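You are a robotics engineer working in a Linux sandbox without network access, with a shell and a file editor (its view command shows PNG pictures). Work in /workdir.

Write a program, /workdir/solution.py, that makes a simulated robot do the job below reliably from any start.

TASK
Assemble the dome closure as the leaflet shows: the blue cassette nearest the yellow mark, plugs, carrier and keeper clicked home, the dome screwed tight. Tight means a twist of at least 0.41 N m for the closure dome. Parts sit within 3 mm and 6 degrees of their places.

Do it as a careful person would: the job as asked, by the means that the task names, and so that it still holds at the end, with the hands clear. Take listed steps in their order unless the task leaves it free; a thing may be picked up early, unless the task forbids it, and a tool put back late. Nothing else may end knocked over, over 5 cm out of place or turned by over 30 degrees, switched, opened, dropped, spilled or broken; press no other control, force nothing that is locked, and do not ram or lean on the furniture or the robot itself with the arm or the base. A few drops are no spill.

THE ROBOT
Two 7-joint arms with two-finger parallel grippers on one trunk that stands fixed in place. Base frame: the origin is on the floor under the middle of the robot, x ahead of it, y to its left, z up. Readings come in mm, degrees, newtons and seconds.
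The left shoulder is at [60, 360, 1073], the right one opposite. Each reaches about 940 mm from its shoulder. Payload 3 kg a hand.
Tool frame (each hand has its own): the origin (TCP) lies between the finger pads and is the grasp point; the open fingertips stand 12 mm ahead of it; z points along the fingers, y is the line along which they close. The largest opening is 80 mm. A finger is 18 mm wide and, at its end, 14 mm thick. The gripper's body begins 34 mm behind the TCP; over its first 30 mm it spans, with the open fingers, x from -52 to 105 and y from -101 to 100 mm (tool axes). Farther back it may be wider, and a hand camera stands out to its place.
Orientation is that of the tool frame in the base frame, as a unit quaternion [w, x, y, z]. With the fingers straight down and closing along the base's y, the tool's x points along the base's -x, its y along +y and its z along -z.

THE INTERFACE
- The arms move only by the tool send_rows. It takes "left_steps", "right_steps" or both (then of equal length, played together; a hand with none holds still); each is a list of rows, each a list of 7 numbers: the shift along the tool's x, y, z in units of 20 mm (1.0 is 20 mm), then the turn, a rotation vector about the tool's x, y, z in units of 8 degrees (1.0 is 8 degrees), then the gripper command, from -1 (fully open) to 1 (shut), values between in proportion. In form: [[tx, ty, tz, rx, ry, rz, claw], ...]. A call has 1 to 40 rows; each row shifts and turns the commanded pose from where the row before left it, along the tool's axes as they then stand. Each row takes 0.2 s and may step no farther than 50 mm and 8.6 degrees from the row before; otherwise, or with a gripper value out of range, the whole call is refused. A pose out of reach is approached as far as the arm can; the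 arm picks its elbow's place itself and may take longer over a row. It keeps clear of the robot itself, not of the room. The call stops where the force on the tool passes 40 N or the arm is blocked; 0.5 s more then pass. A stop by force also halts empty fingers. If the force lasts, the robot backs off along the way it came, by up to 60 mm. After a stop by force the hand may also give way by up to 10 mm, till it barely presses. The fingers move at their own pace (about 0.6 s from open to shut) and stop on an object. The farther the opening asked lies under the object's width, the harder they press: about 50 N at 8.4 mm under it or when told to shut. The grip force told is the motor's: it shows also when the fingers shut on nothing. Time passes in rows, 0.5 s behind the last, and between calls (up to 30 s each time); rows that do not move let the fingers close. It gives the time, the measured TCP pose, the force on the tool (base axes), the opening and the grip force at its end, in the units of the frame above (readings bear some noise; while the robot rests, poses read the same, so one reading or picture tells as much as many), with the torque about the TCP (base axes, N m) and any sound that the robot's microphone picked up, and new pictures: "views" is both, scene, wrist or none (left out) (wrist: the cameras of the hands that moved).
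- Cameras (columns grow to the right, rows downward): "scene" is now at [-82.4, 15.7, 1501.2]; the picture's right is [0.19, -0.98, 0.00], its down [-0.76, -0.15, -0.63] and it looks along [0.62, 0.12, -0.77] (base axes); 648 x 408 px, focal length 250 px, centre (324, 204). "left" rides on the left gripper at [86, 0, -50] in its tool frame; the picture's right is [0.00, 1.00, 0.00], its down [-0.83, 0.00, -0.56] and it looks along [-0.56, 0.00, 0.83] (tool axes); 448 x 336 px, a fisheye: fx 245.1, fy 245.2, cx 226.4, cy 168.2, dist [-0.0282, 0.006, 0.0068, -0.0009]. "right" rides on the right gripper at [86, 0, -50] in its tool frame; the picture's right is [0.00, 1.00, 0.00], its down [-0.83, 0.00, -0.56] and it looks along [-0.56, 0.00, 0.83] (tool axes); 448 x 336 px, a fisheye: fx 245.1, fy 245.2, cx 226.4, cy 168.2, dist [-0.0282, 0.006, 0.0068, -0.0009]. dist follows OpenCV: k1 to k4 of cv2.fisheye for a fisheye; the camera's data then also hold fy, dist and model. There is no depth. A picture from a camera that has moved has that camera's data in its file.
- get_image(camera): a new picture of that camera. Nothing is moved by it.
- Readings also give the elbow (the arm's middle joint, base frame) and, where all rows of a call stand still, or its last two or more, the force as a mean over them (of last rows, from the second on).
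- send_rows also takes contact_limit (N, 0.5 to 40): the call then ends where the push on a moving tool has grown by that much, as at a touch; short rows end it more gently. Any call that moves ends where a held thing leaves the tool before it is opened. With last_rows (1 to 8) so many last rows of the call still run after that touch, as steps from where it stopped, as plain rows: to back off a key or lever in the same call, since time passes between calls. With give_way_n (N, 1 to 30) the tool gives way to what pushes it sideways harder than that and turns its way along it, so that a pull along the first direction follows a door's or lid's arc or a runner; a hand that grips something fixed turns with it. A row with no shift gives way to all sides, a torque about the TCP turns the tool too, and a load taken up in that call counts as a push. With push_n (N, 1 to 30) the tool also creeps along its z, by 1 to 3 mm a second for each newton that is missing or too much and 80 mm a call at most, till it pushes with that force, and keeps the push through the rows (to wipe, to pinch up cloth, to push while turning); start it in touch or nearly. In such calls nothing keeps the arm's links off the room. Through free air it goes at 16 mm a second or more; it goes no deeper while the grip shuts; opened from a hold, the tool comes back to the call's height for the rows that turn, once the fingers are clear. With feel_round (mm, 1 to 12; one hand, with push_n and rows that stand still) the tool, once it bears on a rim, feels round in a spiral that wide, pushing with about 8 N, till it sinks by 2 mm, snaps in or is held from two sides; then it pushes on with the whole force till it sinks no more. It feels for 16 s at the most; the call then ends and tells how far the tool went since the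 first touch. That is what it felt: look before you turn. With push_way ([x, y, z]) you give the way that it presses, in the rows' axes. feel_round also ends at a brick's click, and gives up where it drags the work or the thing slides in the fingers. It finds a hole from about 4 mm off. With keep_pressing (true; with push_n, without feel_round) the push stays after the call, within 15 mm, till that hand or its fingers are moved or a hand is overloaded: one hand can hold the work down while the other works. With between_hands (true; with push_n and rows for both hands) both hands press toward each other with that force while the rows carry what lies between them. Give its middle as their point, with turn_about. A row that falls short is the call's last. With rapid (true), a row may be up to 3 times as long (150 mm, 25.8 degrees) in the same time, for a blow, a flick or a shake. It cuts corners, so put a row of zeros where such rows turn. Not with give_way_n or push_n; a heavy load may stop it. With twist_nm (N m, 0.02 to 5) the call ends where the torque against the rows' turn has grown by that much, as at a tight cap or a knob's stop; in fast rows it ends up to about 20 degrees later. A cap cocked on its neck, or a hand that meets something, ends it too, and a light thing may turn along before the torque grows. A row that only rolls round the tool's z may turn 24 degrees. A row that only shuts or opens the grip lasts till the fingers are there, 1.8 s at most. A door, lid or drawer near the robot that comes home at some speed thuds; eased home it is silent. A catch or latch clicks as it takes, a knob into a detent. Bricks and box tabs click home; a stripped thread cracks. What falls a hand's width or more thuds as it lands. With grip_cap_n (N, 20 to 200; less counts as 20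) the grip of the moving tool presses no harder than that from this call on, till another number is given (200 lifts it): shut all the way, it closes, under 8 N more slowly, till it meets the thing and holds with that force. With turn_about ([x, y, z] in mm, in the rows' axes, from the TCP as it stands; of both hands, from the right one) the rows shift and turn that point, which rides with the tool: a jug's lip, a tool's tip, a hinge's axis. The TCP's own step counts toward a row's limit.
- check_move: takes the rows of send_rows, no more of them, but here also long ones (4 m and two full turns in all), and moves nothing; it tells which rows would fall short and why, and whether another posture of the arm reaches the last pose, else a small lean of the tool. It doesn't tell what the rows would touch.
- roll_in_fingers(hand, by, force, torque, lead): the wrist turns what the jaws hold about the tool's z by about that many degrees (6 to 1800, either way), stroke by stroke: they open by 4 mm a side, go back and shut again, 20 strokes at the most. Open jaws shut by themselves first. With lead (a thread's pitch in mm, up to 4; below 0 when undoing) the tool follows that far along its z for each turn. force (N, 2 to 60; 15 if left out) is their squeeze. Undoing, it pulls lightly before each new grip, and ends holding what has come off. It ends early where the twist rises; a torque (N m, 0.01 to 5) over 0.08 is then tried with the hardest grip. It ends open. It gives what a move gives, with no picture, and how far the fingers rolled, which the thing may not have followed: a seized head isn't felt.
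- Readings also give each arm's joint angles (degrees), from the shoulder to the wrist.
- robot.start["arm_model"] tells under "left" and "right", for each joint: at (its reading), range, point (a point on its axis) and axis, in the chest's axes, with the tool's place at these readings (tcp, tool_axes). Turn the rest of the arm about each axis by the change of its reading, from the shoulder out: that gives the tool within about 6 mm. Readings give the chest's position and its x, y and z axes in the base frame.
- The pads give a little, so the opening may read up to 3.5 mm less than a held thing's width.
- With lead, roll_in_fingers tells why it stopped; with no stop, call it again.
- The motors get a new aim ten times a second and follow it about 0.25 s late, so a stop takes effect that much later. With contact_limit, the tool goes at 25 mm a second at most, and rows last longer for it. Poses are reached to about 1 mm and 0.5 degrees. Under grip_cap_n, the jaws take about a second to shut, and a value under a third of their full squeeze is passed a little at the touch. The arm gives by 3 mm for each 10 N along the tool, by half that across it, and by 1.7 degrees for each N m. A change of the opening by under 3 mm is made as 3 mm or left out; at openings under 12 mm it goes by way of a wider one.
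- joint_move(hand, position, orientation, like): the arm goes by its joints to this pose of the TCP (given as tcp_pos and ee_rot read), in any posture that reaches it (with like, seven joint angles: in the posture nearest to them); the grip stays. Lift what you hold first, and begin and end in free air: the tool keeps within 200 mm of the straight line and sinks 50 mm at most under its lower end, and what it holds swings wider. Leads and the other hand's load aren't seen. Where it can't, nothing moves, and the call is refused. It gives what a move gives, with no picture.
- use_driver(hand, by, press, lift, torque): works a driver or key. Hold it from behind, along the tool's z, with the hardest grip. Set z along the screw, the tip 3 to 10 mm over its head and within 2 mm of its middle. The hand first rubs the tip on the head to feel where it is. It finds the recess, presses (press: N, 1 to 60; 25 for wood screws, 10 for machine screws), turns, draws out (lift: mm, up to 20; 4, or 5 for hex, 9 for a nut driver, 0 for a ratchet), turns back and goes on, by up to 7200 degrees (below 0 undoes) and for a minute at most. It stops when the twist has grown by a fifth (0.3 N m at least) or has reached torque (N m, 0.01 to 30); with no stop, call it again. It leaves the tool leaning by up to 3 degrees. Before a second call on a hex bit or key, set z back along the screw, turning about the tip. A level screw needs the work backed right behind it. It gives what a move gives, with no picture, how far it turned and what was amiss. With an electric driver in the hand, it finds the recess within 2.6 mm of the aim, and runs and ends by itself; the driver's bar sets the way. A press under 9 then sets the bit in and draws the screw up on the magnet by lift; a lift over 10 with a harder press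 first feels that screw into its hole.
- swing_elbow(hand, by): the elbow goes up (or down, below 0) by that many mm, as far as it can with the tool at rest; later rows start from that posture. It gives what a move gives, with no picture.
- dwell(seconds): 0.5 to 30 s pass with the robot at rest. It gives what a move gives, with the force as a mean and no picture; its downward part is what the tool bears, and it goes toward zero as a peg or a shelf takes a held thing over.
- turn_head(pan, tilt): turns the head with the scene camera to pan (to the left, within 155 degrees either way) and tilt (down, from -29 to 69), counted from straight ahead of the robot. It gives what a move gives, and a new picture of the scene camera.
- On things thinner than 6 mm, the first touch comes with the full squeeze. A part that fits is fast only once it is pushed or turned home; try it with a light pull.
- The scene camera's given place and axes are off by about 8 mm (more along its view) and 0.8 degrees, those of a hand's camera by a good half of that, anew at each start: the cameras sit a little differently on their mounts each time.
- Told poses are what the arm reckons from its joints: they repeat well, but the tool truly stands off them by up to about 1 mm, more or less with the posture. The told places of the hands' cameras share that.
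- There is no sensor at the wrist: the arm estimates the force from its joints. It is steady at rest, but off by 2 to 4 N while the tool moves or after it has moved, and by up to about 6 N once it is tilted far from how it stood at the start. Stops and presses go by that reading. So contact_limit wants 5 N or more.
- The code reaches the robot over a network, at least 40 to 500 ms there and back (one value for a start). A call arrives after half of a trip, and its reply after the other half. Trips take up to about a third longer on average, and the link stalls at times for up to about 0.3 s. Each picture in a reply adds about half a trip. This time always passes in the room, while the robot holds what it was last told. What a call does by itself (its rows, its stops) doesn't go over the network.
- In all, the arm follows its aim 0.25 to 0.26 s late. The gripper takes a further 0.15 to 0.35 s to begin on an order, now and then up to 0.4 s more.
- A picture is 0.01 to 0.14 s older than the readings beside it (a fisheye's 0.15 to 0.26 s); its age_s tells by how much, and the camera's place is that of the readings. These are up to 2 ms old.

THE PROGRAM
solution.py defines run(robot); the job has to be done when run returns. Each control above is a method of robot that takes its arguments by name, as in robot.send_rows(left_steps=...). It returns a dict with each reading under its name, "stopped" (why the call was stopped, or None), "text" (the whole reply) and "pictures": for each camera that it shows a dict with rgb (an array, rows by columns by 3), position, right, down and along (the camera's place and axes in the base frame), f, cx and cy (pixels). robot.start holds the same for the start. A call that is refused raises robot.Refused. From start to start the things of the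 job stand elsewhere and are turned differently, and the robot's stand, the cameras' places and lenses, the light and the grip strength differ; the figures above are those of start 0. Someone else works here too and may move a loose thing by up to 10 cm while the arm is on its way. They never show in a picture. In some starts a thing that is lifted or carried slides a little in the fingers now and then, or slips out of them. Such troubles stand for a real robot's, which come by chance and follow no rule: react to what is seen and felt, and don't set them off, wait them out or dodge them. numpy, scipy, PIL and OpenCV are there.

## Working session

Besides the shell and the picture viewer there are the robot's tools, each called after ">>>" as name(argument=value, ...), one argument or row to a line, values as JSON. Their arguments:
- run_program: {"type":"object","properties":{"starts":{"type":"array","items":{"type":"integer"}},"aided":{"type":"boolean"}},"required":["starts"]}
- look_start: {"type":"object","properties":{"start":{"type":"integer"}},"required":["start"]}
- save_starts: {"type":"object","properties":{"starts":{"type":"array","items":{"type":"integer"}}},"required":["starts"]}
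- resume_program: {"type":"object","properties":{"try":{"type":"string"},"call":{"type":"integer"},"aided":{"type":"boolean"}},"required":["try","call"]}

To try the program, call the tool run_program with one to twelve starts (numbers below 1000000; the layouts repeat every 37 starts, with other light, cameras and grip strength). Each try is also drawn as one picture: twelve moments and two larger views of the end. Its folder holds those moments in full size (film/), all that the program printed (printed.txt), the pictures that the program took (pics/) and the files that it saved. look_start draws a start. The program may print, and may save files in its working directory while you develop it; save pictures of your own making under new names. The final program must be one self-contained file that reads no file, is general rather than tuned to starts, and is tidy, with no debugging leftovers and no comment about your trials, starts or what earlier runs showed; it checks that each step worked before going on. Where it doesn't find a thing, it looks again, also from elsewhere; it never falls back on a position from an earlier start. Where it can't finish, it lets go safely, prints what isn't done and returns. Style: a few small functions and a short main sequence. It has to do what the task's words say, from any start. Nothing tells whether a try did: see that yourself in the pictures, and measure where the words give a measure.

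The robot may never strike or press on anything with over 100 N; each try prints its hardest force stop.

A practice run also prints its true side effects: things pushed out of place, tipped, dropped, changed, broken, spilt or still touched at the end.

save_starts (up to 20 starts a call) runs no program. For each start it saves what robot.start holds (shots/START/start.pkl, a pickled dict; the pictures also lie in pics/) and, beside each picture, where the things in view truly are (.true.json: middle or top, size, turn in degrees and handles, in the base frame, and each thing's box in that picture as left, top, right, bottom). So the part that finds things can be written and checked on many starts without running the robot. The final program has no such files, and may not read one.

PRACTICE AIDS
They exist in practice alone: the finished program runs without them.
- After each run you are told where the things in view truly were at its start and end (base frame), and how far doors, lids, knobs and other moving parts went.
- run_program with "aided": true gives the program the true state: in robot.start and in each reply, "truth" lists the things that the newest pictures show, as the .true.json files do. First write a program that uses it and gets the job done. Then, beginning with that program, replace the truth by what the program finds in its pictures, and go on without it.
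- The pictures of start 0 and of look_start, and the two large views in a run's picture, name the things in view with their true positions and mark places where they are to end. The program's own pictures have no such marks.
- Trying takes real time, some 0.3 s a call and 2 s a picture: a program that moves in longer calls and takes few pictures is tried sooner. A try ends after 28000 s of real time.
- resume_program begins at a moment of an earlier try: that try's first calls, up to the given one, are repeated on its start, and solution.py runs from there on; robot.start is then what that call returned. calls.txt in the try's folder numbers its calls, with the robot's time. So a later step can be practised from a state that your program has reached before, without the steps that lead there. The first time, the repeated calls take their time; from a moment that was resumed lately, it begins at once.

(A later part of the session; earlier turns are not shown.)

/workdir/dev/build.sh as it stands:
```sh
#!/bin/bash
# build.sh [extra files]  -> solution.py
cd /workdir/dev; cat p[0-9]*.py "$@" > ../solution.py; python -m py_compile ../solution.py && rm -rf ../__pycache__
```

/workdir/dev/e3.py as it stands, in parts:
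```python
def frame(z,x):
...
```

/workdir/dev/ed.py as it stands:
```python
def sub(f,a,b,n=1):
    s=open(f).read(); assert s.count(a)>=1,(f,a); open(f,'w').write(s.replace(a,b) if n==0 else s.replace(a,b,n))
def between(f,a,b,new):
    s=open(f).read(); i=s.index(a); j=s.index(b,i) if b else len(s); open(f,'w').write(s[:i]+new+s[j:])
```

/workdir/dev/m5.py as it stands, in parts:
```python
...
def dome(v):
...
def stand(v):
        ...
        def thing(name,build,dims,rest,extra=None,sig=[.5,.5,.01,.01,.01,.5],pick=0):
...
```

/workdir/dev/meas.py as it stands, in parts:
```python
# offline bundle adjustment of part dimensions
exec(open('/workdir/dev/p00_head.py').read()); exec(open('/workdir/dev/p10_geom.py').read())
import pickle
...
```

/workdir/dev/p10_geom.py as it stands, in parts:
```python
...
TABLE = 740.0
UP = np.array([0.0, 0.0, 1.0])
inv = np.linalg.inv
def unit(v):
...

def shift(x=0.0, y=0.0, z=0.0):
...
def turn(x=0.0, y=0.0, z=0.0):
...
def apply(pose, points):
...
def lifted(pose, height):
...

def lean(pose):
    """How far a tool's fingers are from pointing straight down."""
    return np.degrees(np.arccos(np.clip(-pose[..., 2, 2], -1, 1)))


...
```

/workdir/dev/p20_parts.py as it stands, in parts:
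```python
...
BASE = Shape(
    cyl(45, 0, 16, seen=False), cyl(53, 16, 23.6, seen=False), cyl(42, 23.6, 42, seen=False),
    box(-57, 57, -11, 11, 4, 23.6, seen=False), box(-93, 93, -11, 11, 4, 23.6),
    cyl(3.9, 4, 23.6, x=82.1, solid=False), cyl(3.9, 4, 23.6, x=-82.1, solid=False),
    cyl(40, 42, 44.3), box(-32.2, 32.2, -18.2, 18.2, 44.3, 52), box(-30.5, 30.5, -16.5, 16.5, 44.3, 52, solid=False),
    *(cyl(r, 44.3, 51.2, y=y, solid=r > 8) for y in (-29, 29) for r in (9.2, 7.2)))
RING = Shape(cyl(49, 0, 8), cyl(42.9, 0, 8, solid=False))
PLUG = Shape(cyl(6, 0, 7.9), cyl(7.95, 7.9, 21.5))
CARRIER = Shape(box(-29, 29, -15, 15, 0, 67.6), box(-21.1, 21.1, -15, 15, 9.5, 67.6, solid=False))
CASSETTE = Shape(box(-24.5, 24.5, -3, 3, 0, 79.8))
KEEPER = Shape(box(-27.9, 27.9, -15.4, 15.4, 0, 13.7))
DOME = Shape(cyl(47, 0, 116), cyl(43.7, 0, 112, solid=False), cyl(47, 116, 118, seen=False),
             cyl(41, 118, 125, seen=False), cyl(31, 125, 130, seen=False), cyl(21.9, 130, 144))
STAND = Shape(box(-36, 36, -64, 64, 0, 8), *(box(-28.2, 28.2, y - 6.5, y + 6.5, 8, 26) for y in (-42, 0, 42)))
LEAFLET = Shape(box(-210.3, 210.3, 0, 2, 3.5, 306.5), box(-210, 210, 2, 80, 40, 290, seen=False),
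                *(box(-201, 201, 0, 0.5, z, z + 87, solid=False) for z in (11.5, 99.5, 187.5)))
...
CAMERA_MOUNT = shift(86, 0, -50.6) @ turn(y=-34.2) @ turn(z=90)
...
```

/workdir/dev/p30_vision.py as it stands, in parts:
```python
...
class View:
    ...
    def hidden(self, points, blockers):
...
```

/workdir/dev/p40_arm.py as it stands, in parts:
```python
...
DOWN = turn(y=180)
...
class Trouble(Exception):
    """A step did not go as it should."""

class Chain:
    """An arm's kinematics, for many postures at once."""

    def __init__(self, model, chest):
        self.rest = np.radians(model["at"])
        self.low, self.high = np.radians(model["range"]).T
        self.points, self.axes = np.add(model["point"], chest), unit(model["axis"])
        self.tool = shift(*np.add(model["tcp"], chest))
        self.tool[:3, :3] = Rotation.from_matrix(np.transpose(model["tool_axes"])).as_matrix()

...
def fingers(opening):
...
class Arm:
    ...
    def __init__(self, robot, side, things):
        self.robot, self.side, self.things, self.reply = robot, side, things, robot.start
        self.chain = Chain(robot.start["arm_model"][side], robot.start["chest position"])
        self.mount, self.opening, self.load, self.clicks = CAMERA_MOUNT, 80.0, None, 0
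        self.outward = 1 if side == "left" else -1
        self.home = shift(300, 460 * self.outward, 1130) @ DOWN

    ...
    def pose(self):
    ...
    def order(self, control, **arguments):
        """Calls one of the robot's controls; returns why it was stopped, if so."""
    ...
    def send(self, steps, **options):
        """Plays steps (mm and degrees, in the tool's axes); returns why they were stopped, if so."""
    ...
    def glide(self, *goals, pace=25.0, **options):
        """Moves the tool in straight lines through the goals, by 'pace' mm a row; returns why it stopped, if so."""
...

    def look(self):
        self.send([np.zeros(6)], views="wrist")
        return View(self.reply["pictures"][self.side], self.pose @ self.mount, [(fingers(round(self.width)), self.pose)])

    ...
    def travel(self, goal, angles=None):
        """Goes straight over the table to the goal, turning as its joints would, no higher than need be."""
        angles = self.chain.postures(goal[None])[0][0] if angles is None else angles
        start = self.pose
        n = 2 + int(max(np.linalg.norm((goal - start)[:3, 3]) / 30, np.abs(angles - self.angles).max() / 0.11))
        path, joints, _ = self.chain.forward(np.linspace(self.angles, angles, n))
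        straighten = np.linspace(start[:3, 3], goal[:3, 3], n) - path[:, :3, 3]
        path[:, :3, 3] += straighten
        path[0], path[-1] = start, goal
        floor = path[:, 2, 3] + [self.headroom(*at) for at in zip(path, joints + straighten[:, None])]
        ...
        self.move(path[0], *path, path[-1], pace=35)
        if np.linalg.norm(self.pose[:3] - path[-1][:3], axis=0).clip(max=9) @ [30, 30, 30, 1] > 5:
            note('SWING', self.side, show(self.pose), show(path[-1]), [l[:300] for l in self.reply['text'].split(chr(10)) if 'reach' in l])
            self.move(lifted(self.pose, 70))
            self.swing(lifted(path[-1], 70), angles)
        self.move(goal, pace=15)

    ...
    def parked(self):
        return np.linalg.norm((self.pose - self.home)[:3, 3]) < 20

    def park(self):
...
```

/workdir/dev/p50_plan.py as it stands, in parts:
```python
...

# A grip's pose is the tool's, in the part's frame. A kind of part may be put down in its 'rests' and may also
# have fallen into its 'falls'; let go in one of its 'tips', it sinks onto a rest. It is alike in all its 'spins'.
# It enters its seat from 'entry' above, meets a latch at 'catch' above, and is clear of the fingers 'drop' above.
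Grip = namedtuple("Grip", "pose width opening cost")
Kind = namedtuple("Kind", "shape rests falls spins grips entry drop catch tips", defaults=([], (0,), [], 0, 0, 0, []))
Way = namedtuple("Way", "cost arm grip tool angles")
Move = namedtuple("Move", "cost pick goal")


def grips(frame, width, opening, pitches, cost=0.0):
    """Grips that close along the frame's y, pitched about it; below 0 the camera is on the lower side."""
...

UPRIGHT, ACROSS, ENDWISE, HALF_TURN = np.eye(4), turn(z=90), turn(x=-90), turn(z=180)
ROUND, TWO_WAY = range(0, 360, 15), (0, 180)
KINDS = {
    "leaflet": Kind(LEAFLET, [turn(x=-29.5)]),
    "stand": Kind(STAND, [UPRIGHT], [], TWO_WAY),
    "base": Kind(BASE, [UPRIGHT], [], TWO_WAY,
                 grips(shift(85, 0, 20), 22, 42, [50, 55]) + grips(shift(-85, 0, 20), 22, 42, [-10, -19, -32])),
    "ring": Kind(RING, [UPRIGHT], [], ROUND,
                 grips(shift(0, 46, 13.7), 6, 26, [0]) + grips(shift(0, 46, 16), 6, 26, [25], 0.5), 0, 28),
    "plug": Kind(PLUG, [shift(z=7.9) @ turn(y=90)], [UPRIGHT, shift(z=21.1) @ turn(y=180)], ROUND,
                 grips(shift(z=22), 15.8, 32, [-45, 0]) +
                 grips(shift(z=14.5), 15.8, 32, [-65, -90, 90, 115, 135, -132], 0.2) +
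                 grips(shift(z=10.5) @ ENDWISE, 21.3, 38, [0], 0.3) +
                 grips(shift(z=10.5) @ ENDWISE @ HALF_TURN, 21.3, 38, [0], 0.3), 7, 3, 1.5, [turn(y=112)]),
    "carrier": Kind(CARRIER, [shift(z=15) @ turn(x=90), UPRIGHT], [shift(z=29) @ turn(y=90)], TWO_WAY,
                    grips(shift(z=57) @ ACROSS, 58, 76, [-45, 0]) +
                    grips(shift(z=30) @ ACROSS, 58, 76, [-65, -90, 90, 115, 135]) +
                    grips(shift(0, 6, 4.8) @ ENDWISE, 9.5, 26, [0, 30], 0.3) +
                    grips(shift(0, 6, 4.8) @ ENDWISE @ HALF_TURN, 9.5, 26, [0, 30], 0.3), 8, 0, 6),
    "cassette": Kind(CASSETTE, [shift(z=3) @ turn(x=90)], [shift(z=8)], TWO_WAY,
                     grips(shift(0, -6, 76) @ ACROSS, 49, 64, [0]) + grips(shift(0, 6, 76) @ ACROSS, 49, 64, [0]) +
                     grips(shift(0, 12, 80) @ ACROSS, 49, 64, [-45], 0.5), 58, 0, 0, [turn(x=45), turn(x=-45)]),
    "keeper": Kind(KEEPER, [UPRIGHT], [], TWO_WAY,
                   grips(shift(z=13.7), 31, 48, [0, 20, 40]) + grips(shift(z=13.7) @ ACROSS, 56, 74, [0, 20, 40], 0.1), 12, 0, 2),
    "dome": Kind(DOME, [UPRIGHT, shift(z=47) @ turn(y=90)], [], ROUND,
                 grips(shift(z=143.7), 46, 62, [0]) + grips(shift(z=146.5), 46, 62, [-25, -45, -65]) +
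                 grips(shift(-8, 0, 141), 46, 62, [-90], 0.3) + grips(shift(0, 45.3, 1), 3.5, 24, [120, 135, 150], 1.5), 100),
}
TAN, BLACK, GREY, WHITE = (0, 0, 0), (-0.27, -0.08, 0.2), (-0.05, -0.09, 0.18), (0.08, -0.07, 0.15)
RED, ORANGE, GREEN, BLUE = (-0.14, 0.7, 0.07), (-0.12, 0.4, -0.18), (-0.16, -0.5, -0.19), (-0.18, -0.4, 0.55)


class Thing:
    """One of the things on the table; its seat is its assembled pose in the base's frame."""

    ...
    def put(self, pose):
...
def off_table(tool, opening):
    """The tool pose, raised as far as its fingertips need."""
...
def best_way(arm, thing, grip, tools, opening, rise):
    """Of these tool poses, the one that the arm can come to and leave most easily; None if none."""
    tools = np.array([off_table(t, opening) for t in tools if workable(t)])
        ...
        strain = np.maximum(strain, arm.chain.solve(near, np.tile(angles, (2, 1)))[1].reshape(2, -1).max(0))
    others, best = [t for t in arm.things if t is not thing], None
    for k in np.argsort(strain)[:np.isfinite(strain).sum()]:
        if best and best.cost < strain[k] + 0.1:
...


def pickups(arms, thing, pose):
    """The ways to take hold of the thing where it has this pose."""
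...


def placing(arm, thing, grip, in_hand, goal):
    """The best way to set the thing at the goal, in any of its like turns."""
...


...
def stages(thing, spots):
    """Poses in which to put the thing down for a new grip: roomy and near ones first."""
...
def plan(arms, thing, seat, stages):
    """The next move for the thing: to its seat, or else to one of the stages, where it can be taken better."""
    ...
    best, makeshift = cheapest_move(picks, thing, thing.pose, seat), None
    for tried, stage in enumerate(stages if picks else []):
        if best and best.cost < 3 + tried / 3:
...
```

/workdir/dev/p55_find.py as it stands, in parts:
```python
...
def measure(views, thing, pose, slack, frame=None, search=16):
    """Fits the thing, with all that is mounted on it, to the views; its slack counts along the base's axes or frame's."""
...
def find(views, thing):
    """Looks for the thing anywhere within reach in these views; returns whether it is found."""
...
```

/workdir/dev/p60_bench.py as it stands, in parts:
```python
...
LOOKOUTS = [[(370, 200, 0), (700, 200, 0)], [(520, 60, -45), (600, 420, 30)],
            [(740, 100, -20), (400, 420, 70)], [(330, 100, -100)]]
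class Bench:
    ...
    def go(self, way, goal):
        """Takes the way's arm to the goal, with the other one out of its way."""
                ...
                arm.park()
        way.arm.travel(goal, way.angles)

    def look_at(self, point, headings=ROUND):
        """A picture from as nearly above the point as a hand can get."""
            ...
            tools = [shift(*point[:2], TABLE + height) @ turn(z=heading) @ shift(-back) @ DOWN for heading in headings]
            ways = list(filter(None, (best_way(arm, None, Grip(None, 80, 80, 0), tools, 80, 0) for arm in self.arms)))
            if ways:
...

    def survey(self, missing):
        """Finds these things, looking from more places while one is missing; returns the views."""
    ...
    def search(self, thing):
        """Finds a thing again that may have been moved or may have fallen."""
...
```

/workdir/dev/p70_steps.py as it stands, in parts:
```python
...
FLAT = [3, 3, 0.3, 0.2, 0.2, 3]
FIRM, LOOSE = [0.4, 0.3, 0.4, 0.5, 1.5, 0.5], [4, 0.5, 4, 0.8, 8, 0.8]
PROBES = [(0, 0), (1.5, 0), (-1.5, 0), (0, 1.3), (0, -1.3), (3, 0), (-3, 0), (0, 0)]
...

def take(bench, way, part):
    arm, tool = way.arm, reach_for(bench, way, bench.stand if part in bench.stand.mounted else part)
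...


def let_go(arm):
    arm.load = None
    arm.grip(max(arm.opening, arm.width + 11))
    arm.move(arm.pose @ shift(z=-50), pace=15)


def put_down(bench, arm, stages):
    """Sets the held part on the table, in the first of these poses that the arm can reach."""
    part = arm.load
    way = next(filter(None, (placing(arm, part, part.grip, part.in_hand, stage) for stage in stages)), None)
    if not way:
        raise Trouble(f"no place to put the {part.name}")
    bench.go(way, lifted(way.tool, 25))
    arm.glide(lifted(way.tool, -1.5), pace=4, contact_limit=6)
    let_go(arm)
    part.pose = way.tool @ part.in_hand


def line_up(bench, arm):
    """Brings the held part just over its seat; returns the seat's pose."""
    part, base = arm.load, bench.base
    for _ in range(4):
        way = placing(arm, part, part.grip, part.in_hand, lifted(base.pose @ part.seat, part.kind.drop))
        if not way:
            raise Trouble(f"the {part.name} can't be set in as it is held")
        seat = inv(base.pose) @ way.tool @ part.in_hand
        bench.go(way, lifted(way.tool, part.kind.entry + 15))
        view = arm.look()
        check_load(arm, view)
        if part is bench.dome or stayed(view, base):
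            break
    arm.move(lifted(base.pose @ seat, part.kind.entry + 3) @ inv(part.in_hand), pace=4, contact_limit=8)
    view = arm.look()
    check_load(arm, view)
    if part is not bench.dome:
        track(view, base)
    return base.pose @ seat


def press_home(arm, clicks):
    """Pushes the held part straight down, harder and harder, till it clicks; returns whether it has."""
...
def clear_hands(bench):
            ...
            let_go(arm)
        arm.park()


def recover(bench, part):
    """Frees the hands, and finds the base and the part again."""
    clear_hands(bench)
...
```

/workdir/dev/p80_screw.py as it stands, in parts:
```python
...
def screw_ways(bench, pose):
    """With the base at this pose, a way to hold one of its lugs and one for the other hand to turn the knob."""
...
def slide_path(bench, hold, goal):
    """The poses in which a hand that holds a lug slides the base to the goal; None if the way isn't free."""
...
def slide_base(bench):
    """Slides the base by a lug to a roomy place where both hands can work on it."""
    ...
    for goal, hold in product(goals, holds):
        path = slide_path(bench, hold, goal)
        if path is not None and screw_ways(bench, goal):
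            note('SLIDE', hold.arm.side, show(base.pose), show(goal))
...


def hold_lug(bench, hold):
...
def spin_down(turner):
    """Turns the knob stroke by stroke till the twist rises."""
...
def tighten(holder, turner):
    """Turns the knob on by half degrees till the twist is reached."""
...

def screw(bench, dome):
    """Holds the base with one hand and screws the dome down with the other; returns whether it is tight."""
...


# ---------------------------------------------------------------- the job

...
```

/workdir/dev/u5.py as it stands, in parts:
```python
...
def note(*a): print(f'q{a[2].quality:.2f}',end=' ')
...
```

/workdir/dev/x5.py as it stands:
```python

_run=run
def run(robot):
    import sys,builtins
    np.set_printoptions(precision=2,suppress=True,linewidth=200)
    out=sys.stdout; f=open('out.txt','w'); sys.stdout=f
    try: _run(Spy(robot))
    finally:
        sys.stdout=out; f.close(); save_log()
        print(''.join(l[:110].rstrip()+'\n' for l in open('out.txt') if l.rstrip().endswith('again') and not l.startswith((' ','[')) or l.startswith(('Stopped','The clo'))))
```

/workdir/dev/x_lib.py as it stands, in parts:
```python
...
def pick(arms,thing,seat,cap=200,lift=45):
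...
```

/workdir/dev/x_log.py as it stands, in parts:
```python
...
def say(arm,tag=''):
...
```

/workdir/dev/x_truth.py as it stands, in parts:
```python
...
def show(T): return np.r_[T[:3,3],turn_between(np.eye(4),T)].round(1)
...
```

```bash
cd /workdir/dev; export OMP_NUM_THREADS=1 OPENBLAS_NUM_THREADS=1; python - <<'E'
from ed import *
# ---- arm
sub('p40_arm.py','''        self.points, self.axes =''','''        self.low[3] = max(self.low[3], np.radians(20))  # the elbow is stretched out before its stop
        self.points, self.axes =''')
sub('p40_arm.py','''class Chain:''','''class Moved(Trouble):
    """A thing is no longer where it was seen."""


class Chain:''')
sub('p40_arm.py','self.mount, self.opening, self.load, self.clicks = CAMERA_MOUNT, 80.0, None, 0','self.mount, self.opening, self.load, self.clicks, self.tried = CAMERA_MOUNT, 80.0, None, 0, []')
sub('p40_arm.py','''        if np.linalg.norm(self.pose[:3] - path[-1][:3], axis=0).clip(max=9) @ [30, 30, 30, 1] > 5:''','''        if apart(self.pose, path[-1]) > 15:''')
sub('p40_arm.py','self.move(goal, pace=15)','self.move(goal, pace=15, contact_limit=12)')
sub('p40_arm.py','''    def look(self):''','''    def push(self, force):
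        """Presses straight down with this force for a moment."""
        self.send([np.zeros(6)] * 7, push_n=force, push_way=(-self.pose[2, :3]).tolist())
        say(self, f'push{force}')

    def look(self):''')
sub('p40_arm.py','return np.linalg.norm((self.pose - self.home)[:3, 3]) < 20','return apart(self.pose, self.home) < 20')
sub('p10_geom.py','''def lean(pose):''','''def apart(a, b):
    """How far poses differ, with a degree counted as 2 mm."""
    return np.linalg.norm((a - b)[..., :3, :] * [81, 81, 81, 1], axis=(-2, -1))


def lean(pose):''')
# ---- plan
between('p50_plan.py','# A grip\'s pose','Way = ','''# A grip's pose is the tool's, in the part's frame. A kind of part may be put down in its 'rests' and may also
# have fallen into its 'falls'; let go in one of its 'tips', it sinks onto a rest. It is alike in all its 'spins'.
# Counted up from its seat, it enters at 'entry', has room for the fingers at 'drop', and is guided from 'catch'.
# One that clicks home has a 'press': the fingertips on its top.
Grip = namedtuple("Grip", "pose width opening cost")
Kind = namedtuple("Kind", "shape rests falls spins grips entry drop catch press tips",
                  defaults=([], (0,), [], 0, 0, 0, None, []))
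''')
between('p50_plan.py','UPRIGHT, ACROSS','TAN, BLACK','''UPRIGHT, ACROSS, ENDWISE, HALF_TURN = np.eye(4), turn(z=90), turn(x=-90), turn(z=180)
ROUND, TWO_WAY = range(0, 360, 15), (0, 180)
KINDS = {
    "leaflet": Kind(LEAFLET, [turn(x=-29.5)]),
    "stand": Kind(STAND, [UPRIGHT], [], TWO_WAY),
    "base": Kind(BASE, [UPRIGHT], [], TWO_WAY,
                 grips(shift(85, 0, 20), 22, 42, [50, 55]) + grips(shift(-85, 0, 20), 22, 42, [-10, -19, -32])),
    "ring": Kind(RING, [UPRIGHT], [], ROUND,
                 grips(shift(0, 46, 13.7), 6, 26, [0]) + grips(shift(0, 46, 16), 6, 26, [25], 0.5), entry=28, drop=28),
    "plug": Kind(PLUG, [shift(z=7.9) @ turn(y=90)], [UPRIGHT, shift(z=21.1) @ turn(y=180)], ROUND,
                 grips(shift(z=22), 15.8, 32, [-45, 0]) +
                 grips(shift(z=14.5), 15.8, 32, [-65, -90, 90, 115, 135, -132], 0.2) +
                 grips(shift(z=10.5) @ ENDWISE, 21.3, 38, [0], 0.3) +
                 grips(shift(z=10.5) @ ENDWISE @ HALF_TURN, 21.3, 38, [0], 0.3),
                 entry=7, drop=3, catch=4, press=Grip(shift(z=33.7) @ DOWN, 1, 0, 0), tips=[turn(y=112)]),
    "carrier": Kind(CARRIER, [shift(z=15) @ turn(x=90), UPRIGHT], [shift(z=29) @ turn(y=90)], TWO_WAY,
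                    grips(shift(z=57) @ ACROSS, 58, 76, [-45, 0]) +
                    grips(shift(z=30) @ ACROSS, 58, 76, [-65, -90, 90, 115, 135]) +
                    grips(shift(0, 6, 4.8) @ ENDWISE, 9.5, 26, [0, 30], 0.3) +
                    grips(shift(0, 6, 4.8) @ ENDWISE @ HALF_TURN, 9.5, 26, [0, 30], 0.3),
                    entry=8, catch=8.5, press=Grip(shift(z=79.8) @ ACROSS @ DOWN, 38, 38, 0)),
    "cassette": Kind(CASSETTE, [shift(z=3) @ turn(x=90)], [shift(z=8)], TWO_WAY,
                     grips(shift(0, -6, 74) @ ACROSS, 49, 64, [0]) + grips(shift(0, 6, 74) @ ACROSS, 49, 64, [0]) +
                     grips(shift(0, 12, 80) @ ACROSS, 49, 64, [-45], 0.5),
                     entry=58, catch=12, tips=[turn(x=45), turn(x=-45)]),
    "keeper": Kind(KEEPER, [UPRIGHT], [], TWO_WAY,
                   grips(shift(z=13.7), 31, 48, [0, 20, 40]) + grips(shift(z=13.7) @ ACROSS, 56, 74, [0, 20, 40], 0.1),
                   entry=12, catch=4.5, press=Grip(shift(z=25.9) @ ACROSS @ DOWN, 16, 16, 0)),
    "dome": Kind(DOME, [UPRIGHT, shift(z=47) @ turn(y=90)], [], ROUND,
                 grips(shift(z=143.7), 46, 62, [0]) + grips(shift(z=146.5), 46, 62, [-25, -45, -65]) +
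                 grips(shift(-8, 0, 141), 46, 62, [-90], 0.3) + grips(shift(0, 45.3, 1), 3.5, 24, [120, 135, 150], 1.5),
                 entry=100, catch=2.5),
}
''')
sub('p50_plan.py','''    others, best = [t for t in arm.things if t is not thing], None
''','''    strain += sum(0.7 * (apart(tools, tool) < 50) for tool in arm.tried)
    others, best = [t for t in arm.things if t is not thing], None
''')
sub('p50_plan.py','''"""Of these tool poses, the one that the arm can come to and leave most easily; None if none."""''','''"""Of these tool poses, the one that the arm can come to and leave most easily, and has tried least; None if none."""''')
between('p50_plan.py','def pickups(','def placing(','''def pickups(arms, thing, pose, skews=(0,)):
    """The ways to take hold of the thing where it has this pose."""
    found = (best_way(arm, thing, grip, [pose @ turn(z=spin) @ grip.pose @ turn(z=skew)
                                         for spin, skew in product(thing.kind.spins, skews)], grip.opening, 40)
             for arm in arms for grip in thing.kind.grips)
    return sorted(filter(None, found), key=lambda way: way.cost + way.grip.cost)


''')
sub('p50_plan.py','''    for tried, stage in enumerate(stages if picks else []):''','''    picks = picks or pickups(arms, thing, thing.pose, skews=(-25, 25))
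    for tried, stage in enumerate(stages if picks else []):''')
# ---- bench
sub('p60_bench.py','''        way.arm.travel(goal, way.angles)
''','''        way.arm.tried.append(way.tool)
        way.arm.travel(goal, way.angles)

    @property
    def free_arms(self):
        return [arm for arm in self.arms if not arm.load]
''')
sub('p60_bench.py','80, 0) for arm in self.arms)))','80, 0) for arm in self.free_arms)))')
sub('p60_bench.py','''            arm.park()
            arm.grip(80)
        for places in LOOKOUTS:
            for arm in self.arms:
''','''            arm.park()
        for places in LOOKOUTS:
            for arm in self.free_arms:
                arm.grip(80)
''')
between('p70_steps.py','FIRM, LOOSE','def take(','''FIRM, LOOSE = [0.5, 0.8, 0.5, 0.8, 1.5, 0.8], [4, 0.8, 4, 0.8, 8, 0.8]
PROBES = [(0, 0), (1.5, 0), (-1.5, 0), (0, 1.3), (0, -1.3), (3, 0), (-3, 0)]


def track(view, thing, least=0.3):
    """Corrects the pose of a thing that was seen a moment ago, unless it is hidden."""
    fit = measure([view], thing, thing.pose, FLAT)
    note(thing.name, 'tracked', fit, thing.pose)
    if fit.count > 40:
        if fit.quality < least or np.linalg.norm(apply(fit.pose, thing.shape.mid) - thing.middle) > 6:
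            raise Moved(f"the {thing.name} isn't where it was")
        thing.put(fit.pose)


def check_load(arm, view):
    """Checks that the part is still held, and corrects its pose where it has slid in the fingers."""
    part = arm.load
    if abs(arm.width - part.grip.width + 1) > 3 or arm.width < 1.5:
        raise Trouble(f"the {part.name} isn't held as it should be")
    firm, loose = (measure([view], part, part.pose, slack, arm.pose) for slack in (FIRM, LOOSE))
    note(part.name, 'held', firm, part.pose, arm.pose)
    note(part.name, '  loose', loose, part.pose, arm.pose)
    if firm.count > 30 and loose.quality > firm.quality + 0.2:
        part.pose, part.in_hand = loose.pose, inv(arm.pose) @ loose.pose
    elif firm.count > 30 and max(firm.quality, loose.quality) < 0.25:
        raise Trouble(f"the {part.name} isn't seen in the fingers as it was taken")


def seated(views, part, seat):
    """Whether the views show the part in its seat, or just short of it."""
    fit = measure(views, part, seat, [1.5, 1.5, 3, 3, 3, 2])
    note(part.name, 'seated', fit, seat)
    off = apply(fit.pose, part.shape.mid) - apply(seat, part.shape.mid)
    return fit.quality > 0.4 and np.hypot(*off[:2]) < 3 and off[2] < (8 if part.kind.press else 4)


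def reach_for(bench, way, thing):
    """Brings the open fingers round the thing, checking on the way that it stays; returns the grip's pose."""
    arm, grip = way.arm, inv(thing.pose) @ way.tool
    bench.go(way, way.tool @ shift(z=-50))
    arm.grip(way.grip.opening)
    track(arm.look(), thing)
    tool = off_table(thing.pose @ grip, way.grip.opening)
    grip = inv(thing.pose) @ tool
    arm.move(tool @ shift(z=-25), pace=10, contact_limit=15)
    arm.move(tool, pace=5, contact_limit=12)
    track(arm.look(), thing, 0.25)
    return thing.pose @ grip


''')
between('p70_steps.py','def let_go(',None,'''def let_go(arm):
    arm.load = None
    if arm.opening == 0:
        arm.grip(arm.width + 11)
    arm.move(arm.pose @ shift(z=-50), pace=15)


def put_down(bench, arm, stages):
    """Sets the held part on the table, in the first of these poses that the arm can reach."""
    part = arm.load
    way = next(filter(None, (placing(arm, part, part.grip, part.in_hand, stage) for stage in stages)), None)
    if not way:
        raise Trouble(f"no place to put the {part.name}")
    bench.go(way, lifted(way.tool, 40))
    arm.glide(lifted(way.tool, -1.5), pace=4, contact_limit=6)
    let_go(arm)
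    part.pose = way.tool @ part.in_hand


def line_up(bench, arm):
    """Brings the held part just over its seat; returns the seat's pose."""
    part, base, kind = arm.load, bench.base, arm.load.kind
    way = placing(arm, part, part.grip, part.in_hand, lifted(base.pose @ part.seat, kind.drop))
    if not way:
        raise Trouble(f"the {part.name} can't be set in as it is held")
    seat = inv(base.pose) @ lifted(way.tool, -kind.drop) @ part.in_hand
    bench.go(way, lifted(way.tool, kind.entry - kind.drop + 18))
    for height in (18, 4):
        arm.move(lifted(base.pose @ seat, kind.entry + height) @ inv(part.in_hand), pace=4, contact_limit=8)
        view = arm.look()
        check_load(arm, view)
        if part is not bench.dome:
            track(view, base)
    return base.pose @ seat


def press_home(arm, clicks):
    """Pushes straight down, harder and harder, till one more click is heard."""
    for force in (22, 30):
        if arm.clicks == clicks:
            arm.push(force)
    if arm.clicks == clicks:
        arm.glide(lifted(arm.pose, -12), pace=0.7)
        say(arm, f'shove')


def lower_in(arm, seat):
    """Lowers the held part into its seat, trying a little to each side where it lands on the rim."""
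    part, kind, clicks = arm.load, arm.load.kind, arm.clicks
    axes = unit([np.cross(arm.pose[:3, 1], UP), arm.pose[:3, 1] * [1, 1, 0]])

    def height():
        return (part.pose - seat)[2, 3]

    for probe in PROBES:
        aim = shift(*np.dot(probe, axes)) @ seat @ inv(part.in_hand)
        arm.move(lifted(aim, kind.entry + 3), pace=4)
        if not arm.glide(lifted(aim, -7), pace=3, contact_limit=6):
            raise Trouble(f"the {part.name} meets nothing at its seat")
        say(arm, f'in {probe}'); note('   off', show(inv(seat) @ part.pose))
        if kind.press:
            arm.push(12)
            if height() < kind.catch:
                press_home(arm, clicks)
        if arm.clicks > clicks or height() < (4 if kind.press else kind.catch):
            return
        arm.move(lifted(arm.pose, kind.entry + 3 - height()), pace=4)
        check_load(arm, arm.look())
    raise Trouble(f"the {part.name} doesn't go in")


def set_in(bench, arm):
    """Sets the held part into its seat and lets go; returns whether it is heard or seen to be home."""
    part, clicks = arm.load, arm.clicks
    try:
        seat = line_up(bench, arm)
    except Moved:
        arm.move(lifted(arm.pose, 50))
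        bench.search(bench.base)
        seat = line_up(bench, arm)
    if part is bench.ring:
        arm.move(lifted(seat, part.kind.drop) @ inv(part.in_hand), pace=3, contact_limit=6)
    else:
        lower_in(arm, seat)
    let_go(arm)
    part.pose = seat
    return arm.clicks > clicks if part.kind.press else seated([arm.look()], part, seat)


def press_on(bench, part, seat):
    """Presses a part that stands in its seat with the fingertips; returns whether it is home."""
    press = part.kind.press
    tools = [seat @ turn(z=spin) @ press.pose for spin in part.kind.spins]
    ways = list(filter(None, (best_way(arm, part, press, tools, press.opening, 30) for arm in bench.arms)))
    if not ways:
        raise Trouble(f"no way to press the {part.name} home")
    way = min(ways, key=lambda way: way.cost)
    arm, clicks = way.arm, way.arm.clicks
    bench.go(way, lifted(way.tool, 30))
    track(arm.look(), bench.base)
    tool = bench.base.pose @ part.seat @ inv(seat) @ way.tool
    arm.grip(press.opening, grip_cap_n=200)
    arm.move(lifted(tool, 15), pace=5)
    touched = arm.glide(lifted(tool, -7), pace=3, contact_limit=6)
    if touched:
        press_home(arm, clicks)
    home = arm.clicks > clicks or touched and (arm.pose - tool)[2, 3] < 2.5
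    arm.move(lifted(arm.pose, 40), pace=10)
    return home


def carry(bench, part, seat):
    """Takes a part to its seat, or to a place for a better grip; returns whether it is home."""
    move = plan(bench.arms, part, seat, stages(part, bench.spots))
    if not move:
        raise Trouble(f"no way to take the {part.name}")
    note('PLAN', part.name, move.pick.arm.side, [i for i, g in enumerate(part.kind.grips) if g is move.pick.grip], round(move.cost, 1), 'direct' if move.goal is seat else show(move.goal))
    take(bench, move.pick, part)
    if move.goal is seat:
        return set_in(bench, move.pick.arm)
    put_down(bench, move.pick.arm, [move.goal])
    return False


def advance(bench, part):
    """Looks at a part and does what it needs next; returns whether it is home."""
    seat, sought = bench.base.pose @ part.seat, bench.stand if part in bench.stand.mounted else part
    views = bench.look_at(sought.middle)
    if np.linalg.norm((part.pose - seat)[:2, 3]) < 10 and seated(views, part, seat):
        home = not part.kind.press or press_on(bench, part, seat)
    else:
        if not find(views, sought):
            bench.survey([sought])
        home = carry(bench, part, lifted(seat, part.kind.drop))
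    if home:
        bench.base.mounted[part], part.pose = part.seat, bench.base.pose @ part.seat
    return home


def clear_hands(bench):
    """Sets down whatever is held, and draws the hands back."""
    for arm in sorted(bench.arms, key=lambda arm: -arm.pose[2, 3]):
        if arm.load and arm.width > 1.5:
            arm.move(lifted(arm.pose, arm.load.kind.entry + 20), pace=5)
            put_down(bench, arm, stages(arm.load, bench.spots))
        elif arm.load or not arm.parked:
            let_go(arm)
        arm.park()


def persist(bench, step, part):
    """Repeats a step till it is done; after a trouble, with free hands and a new look at the base."""
    troubled = False
    for arm in bench.arms:
        arm.tried.clear()
    for _ in range(15):
        try:
            if troubled:
                clear_hands(bench)
                bench.search(bench.base)
            troubled = False
            if step(bench, part):
                return
        except Trouble as trouble:
            print(f"{part.name}: {trouble}; trying again")
            for arm in bench.arms: say(arm, 'TROUBLE')
            troubled = True
    raise Trouble(f"the {part.name} keeps failing")
''')
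E
sed -i "s/^SEATS=.*/SEATS=[('ring',shift(z=52)),('plug0',shift(0,29,47.3)),('plug1',shift(0,-29,47.3)),('carrier',shift(z=44.3)),('green',shift(0,9,54)),('orange',shift(0,0,54)),('blue',shift(0,-9,54)),('keeper',shift(z=124.3)),('dome',shift(z=41))]/" t8.py
grep -h -E "push|shove" ../runs/030*/out.txt | grep -E "snap|click" | sed -E 's/.*(push[0-9]+|shove) \[[^]]*[0-9] +([0-9]+)\.?[0-9]* *\].*/\1 \2/' | sort | uniq -c | head -30
time (python t8.py "range(37,55)" > /tmp/1 & python t8.py "range(55,74)" >/tmp/2; wait; cat /tmp/1 /tmp/2 | grep -c .; cat /tmp/1 /tmp/2| grep -E "XX|\(([4-9]|[0-9][0-9])\.")
```

```text
      1 [244] push22 [353.5 133.  806.9] F[-3.  2. 20.] w14.8 heard: snap
      2 push22 805
      2 push22 806
      3 push22 807
      1 push22 842
      1 push22 878
      1 push22 880
      5 push30 806
      2 push30 841
      2 push30 842
      1 push30 877
      1 push30 881
      1 push30 882
Still running in the background as job /tmp/bash_jobs.1000/2e2f5cbc66f4 (pid 6497).
```

```bash
cd /workdir/dev; cp p80_screw.py /tmp/p80_old.py; cat > /tmp/e80.py <<'E'
import sys; sys.path.insert(0,'/workdir/dev')
from ed import *
sub('p80_screw.py','''        path = slide_path(bench, hold, goal)
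''','''        path = slide_path(bench, hold, goal) if apart(base.pose, goal) > 50 else None
''')
between('p80_screw.py','def screw(bench, dome):','# ---------------------------------------------------------------- the job','''def gauge(view, base, dome, sunk=0.0):
    """Measures the dome's height on the base, after the knob was felt to sink by so much."""
    expected = lifted(dome.pose, -sunk)
    fit = measure([view], dome, expected, [2, 2, 5, 1, 1, 1])
    note('dome', 'down', fit, expected)
    height = (fit.pose if fit.quality > 0.25 else expected)[2, 3] - TABLE
    base.mounted[dome] = shift(z=np.clip(height, SCREWED, dome.seat[2, 3]))
    base.put(base.pose)
    return height


def screw(bench, dome):
    """Holds the base with one hand and screws the dome down with the other; returns whether it is tight."""
    base, ways = bench.base, screw_ways(bench, bench.base.pose)
    if not ways:
        slide_base(bench)
        return False
    hold, way = ways
    turner, knob = way.arm, inv(dome.pose) @ way.tool
    hold_lug(bench, hold)
    turner.travel(lifted(way.tool, 150), way.angles)
    turner.move(lifted(way.tool, 50))
    turner.grip(way.grip.opening)
    view = turner.look()
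    gauge(view, base, dome)
    track(view, base)
    grip = dome.pose @ knob
    turner.move(grip, pace=5, contact_limit=10)
    spin_down(turner)
    sunk = (grip - turner.pose)[2, 3]
    tighten(hold.arm, turner)
    let_go(turner)
    height = gauge(turner.look(), base, dome, sunk)
    if height > SCREWED + 3.5:
        turner.move(turner.pose @ shift(z=50), pace=5, contact_limit=10)
        turner.order(turner.robot.roll_in_fingers, hand=turner.side, by=-90 - max(sunk, 0) / PITCH * 360, force=40, lead=-PITCH)
        turner.grip(way.grip.opening)
        raise Trouble("the dome has stuck before it was down")
    turner.move(lifted(turner.pose, 100))
    clear_hands(bench)
    return True


''')
sub('p80_screw.py','TIGHT = ','PITCH, SCREWED = 3, 32  # the thread\'s pitch, and the height of the dome\'s rim when it is down\nTIGHT = ')
sub('p80_screw.py','lead=3)','lead=PITCH)')
E
echo
```

```text
(no output)
```

```bash
cd /workdir/dev; python /tmp/e80.py; tail -n +13 /tmp/bash_jobs.1000/2e2f5cbc66f4/stdout; cat /tmp/bash_jobs.1000/2e2f5cbc66f4/stderr; cat /tmp/1 | head -8; ./build.sh x_truth.py x_log.py x5.py
```

```text
      1 push30 882
37
37 33s ri:r0(0.8) pl:l8(2.7)l0(1.7) pl:r0(1.5) ca:r9(1.7)l0(0.7) gr:r0(0.7) or:l1(1.0) bl:l1(1.1) ke:l2(0.9) do:l5(4.0)r3(0.4)
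39 24s ri:r0(0.8) pl:r9(2.2)l0(1.1) pl:r0(1.1) ca:r0(0.8) gr:r0(0.6) or:l1(0.7) bl:r0(0.8) ke:l1(2.5) do:r5(4.1)l2(0.4)
42 23s ri:r0(0.8) pl:l3(2.3)l0(1.1) pl:l0(1.2) ca:r0(2.4) gr:r0(0.6) or:l1(0.8) bl:r0(0.7) ke:r1(0.7) do:r5(4.2)l2(0.3)
43 18s ri:r0(0.8) pl:l0(0.9) pl:r0(2.9) ca:l0(0.7) gr:r0(0.6) or:l1(0.7) bl:r0(0.8) ke:r0(0.7) do:l5(4.4)l2(0.3)
47 46s ri:r0(0.8) pl:l9(2.5)r0(1.1) pl:l9(2.4)r0(1.1) ca:l2(3.0)r0(0.9) gr:l1(0.7) or:l1(0.7) bl:l1(0.8) ke:r0(0.7) do:l6(4.2)l2(0.3)
54 33s ri:r0(0.8) pl:l8(3.3)l0(1.4) pl:r6(4.9)r0(2.9) ca:r0(1.2) gr:l1(0.6) or:l0(0.7) bl:l0(0.7) ke:r0(0.7) do:r2(0.4)
70 21s ri:r1(1.4) pl:l0(1.3) pl:l0(0.9) ca:r0(0.6) gr:l1(0.6) or:l1(0.8) bl:l1(0.8) ke:l0(0.6) do:l5(4.0)r2(0.4)

real	11m48.574s
user	20m38.348s
sys	0m0.501s
37 33s ri:r0(0.8) pl:l8(2.7)l0(1.7) pl:r0(1.5) ca:r9(1.7)l0(0.7) gr:r0(0.7) or:l1(1.0) bl:l1(1.1) ke:l2(0.9) do:l5(4.0)r3(0.4)
38 35s ri:r0(0.7) pl:r8(2.4)l0(0.9) pl:l9(2.9)l0(0.9) ca:r10(2.2)l0(0.7) gr:r0(0.6) or:r0(0.8) bl:r0(0.8) ke:l1(0.7) do:r3(0.7)
39 24s ri:r0(0.8) pl:r9(2.2)l0(1.1) pl:r0(1.1) ca:r0(0.8) gr:r0(0.6) or:l1(0.7) bl:r0(0.8) ke:l1(2.5) do:r5(4.1)l2(0.4)
40 24s ri:r0(0.8) pl:r0(1.2) pl:l8(2.2)l0(1.2) ca:r10(2.6)r0(1.1) gr:r0(0.6) or:r1(0.8) bl:r1(0.7) ke:r0(0.7) do:l2(0.4)
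41 29s ri:l0(0.8) pl:l9(2.3)l0(1.2) pl:r0(0.9) ca:l0(0.6) gr:r1(0.6) or:l0(0.8) bl:r1(0.8) ke:r0(0.7) do:l2(0.3)
42 23s ri:r0(0.8) pl:l3(2.3)l0(1.1) pl:l0(1.2) ca:r0(2.4) gr:r0(0.6) or:l1(0.8) bl:r0(0.7) ke:r1(0.7) do:r5(4.2)l2(0.3)
43 18s ri:r0(0.8) pl:l0(0.9) pl:r0(2.9) ca:l0(0.7) gr:r0(0.6) or:l1(0.7) bl:r0(0.8) ke:r0(0.7) do:l5(4.4)l2(0.3)
44 21s ri:r0(0.8) pl:r0(0.9) pl:r4(2.5)l0(1.3) ca:r0(0.6) gr:r0(0.6) or:r2(1.6) bl:r1(1.0) ke:r2(1.2) do:r3(0.7)
```

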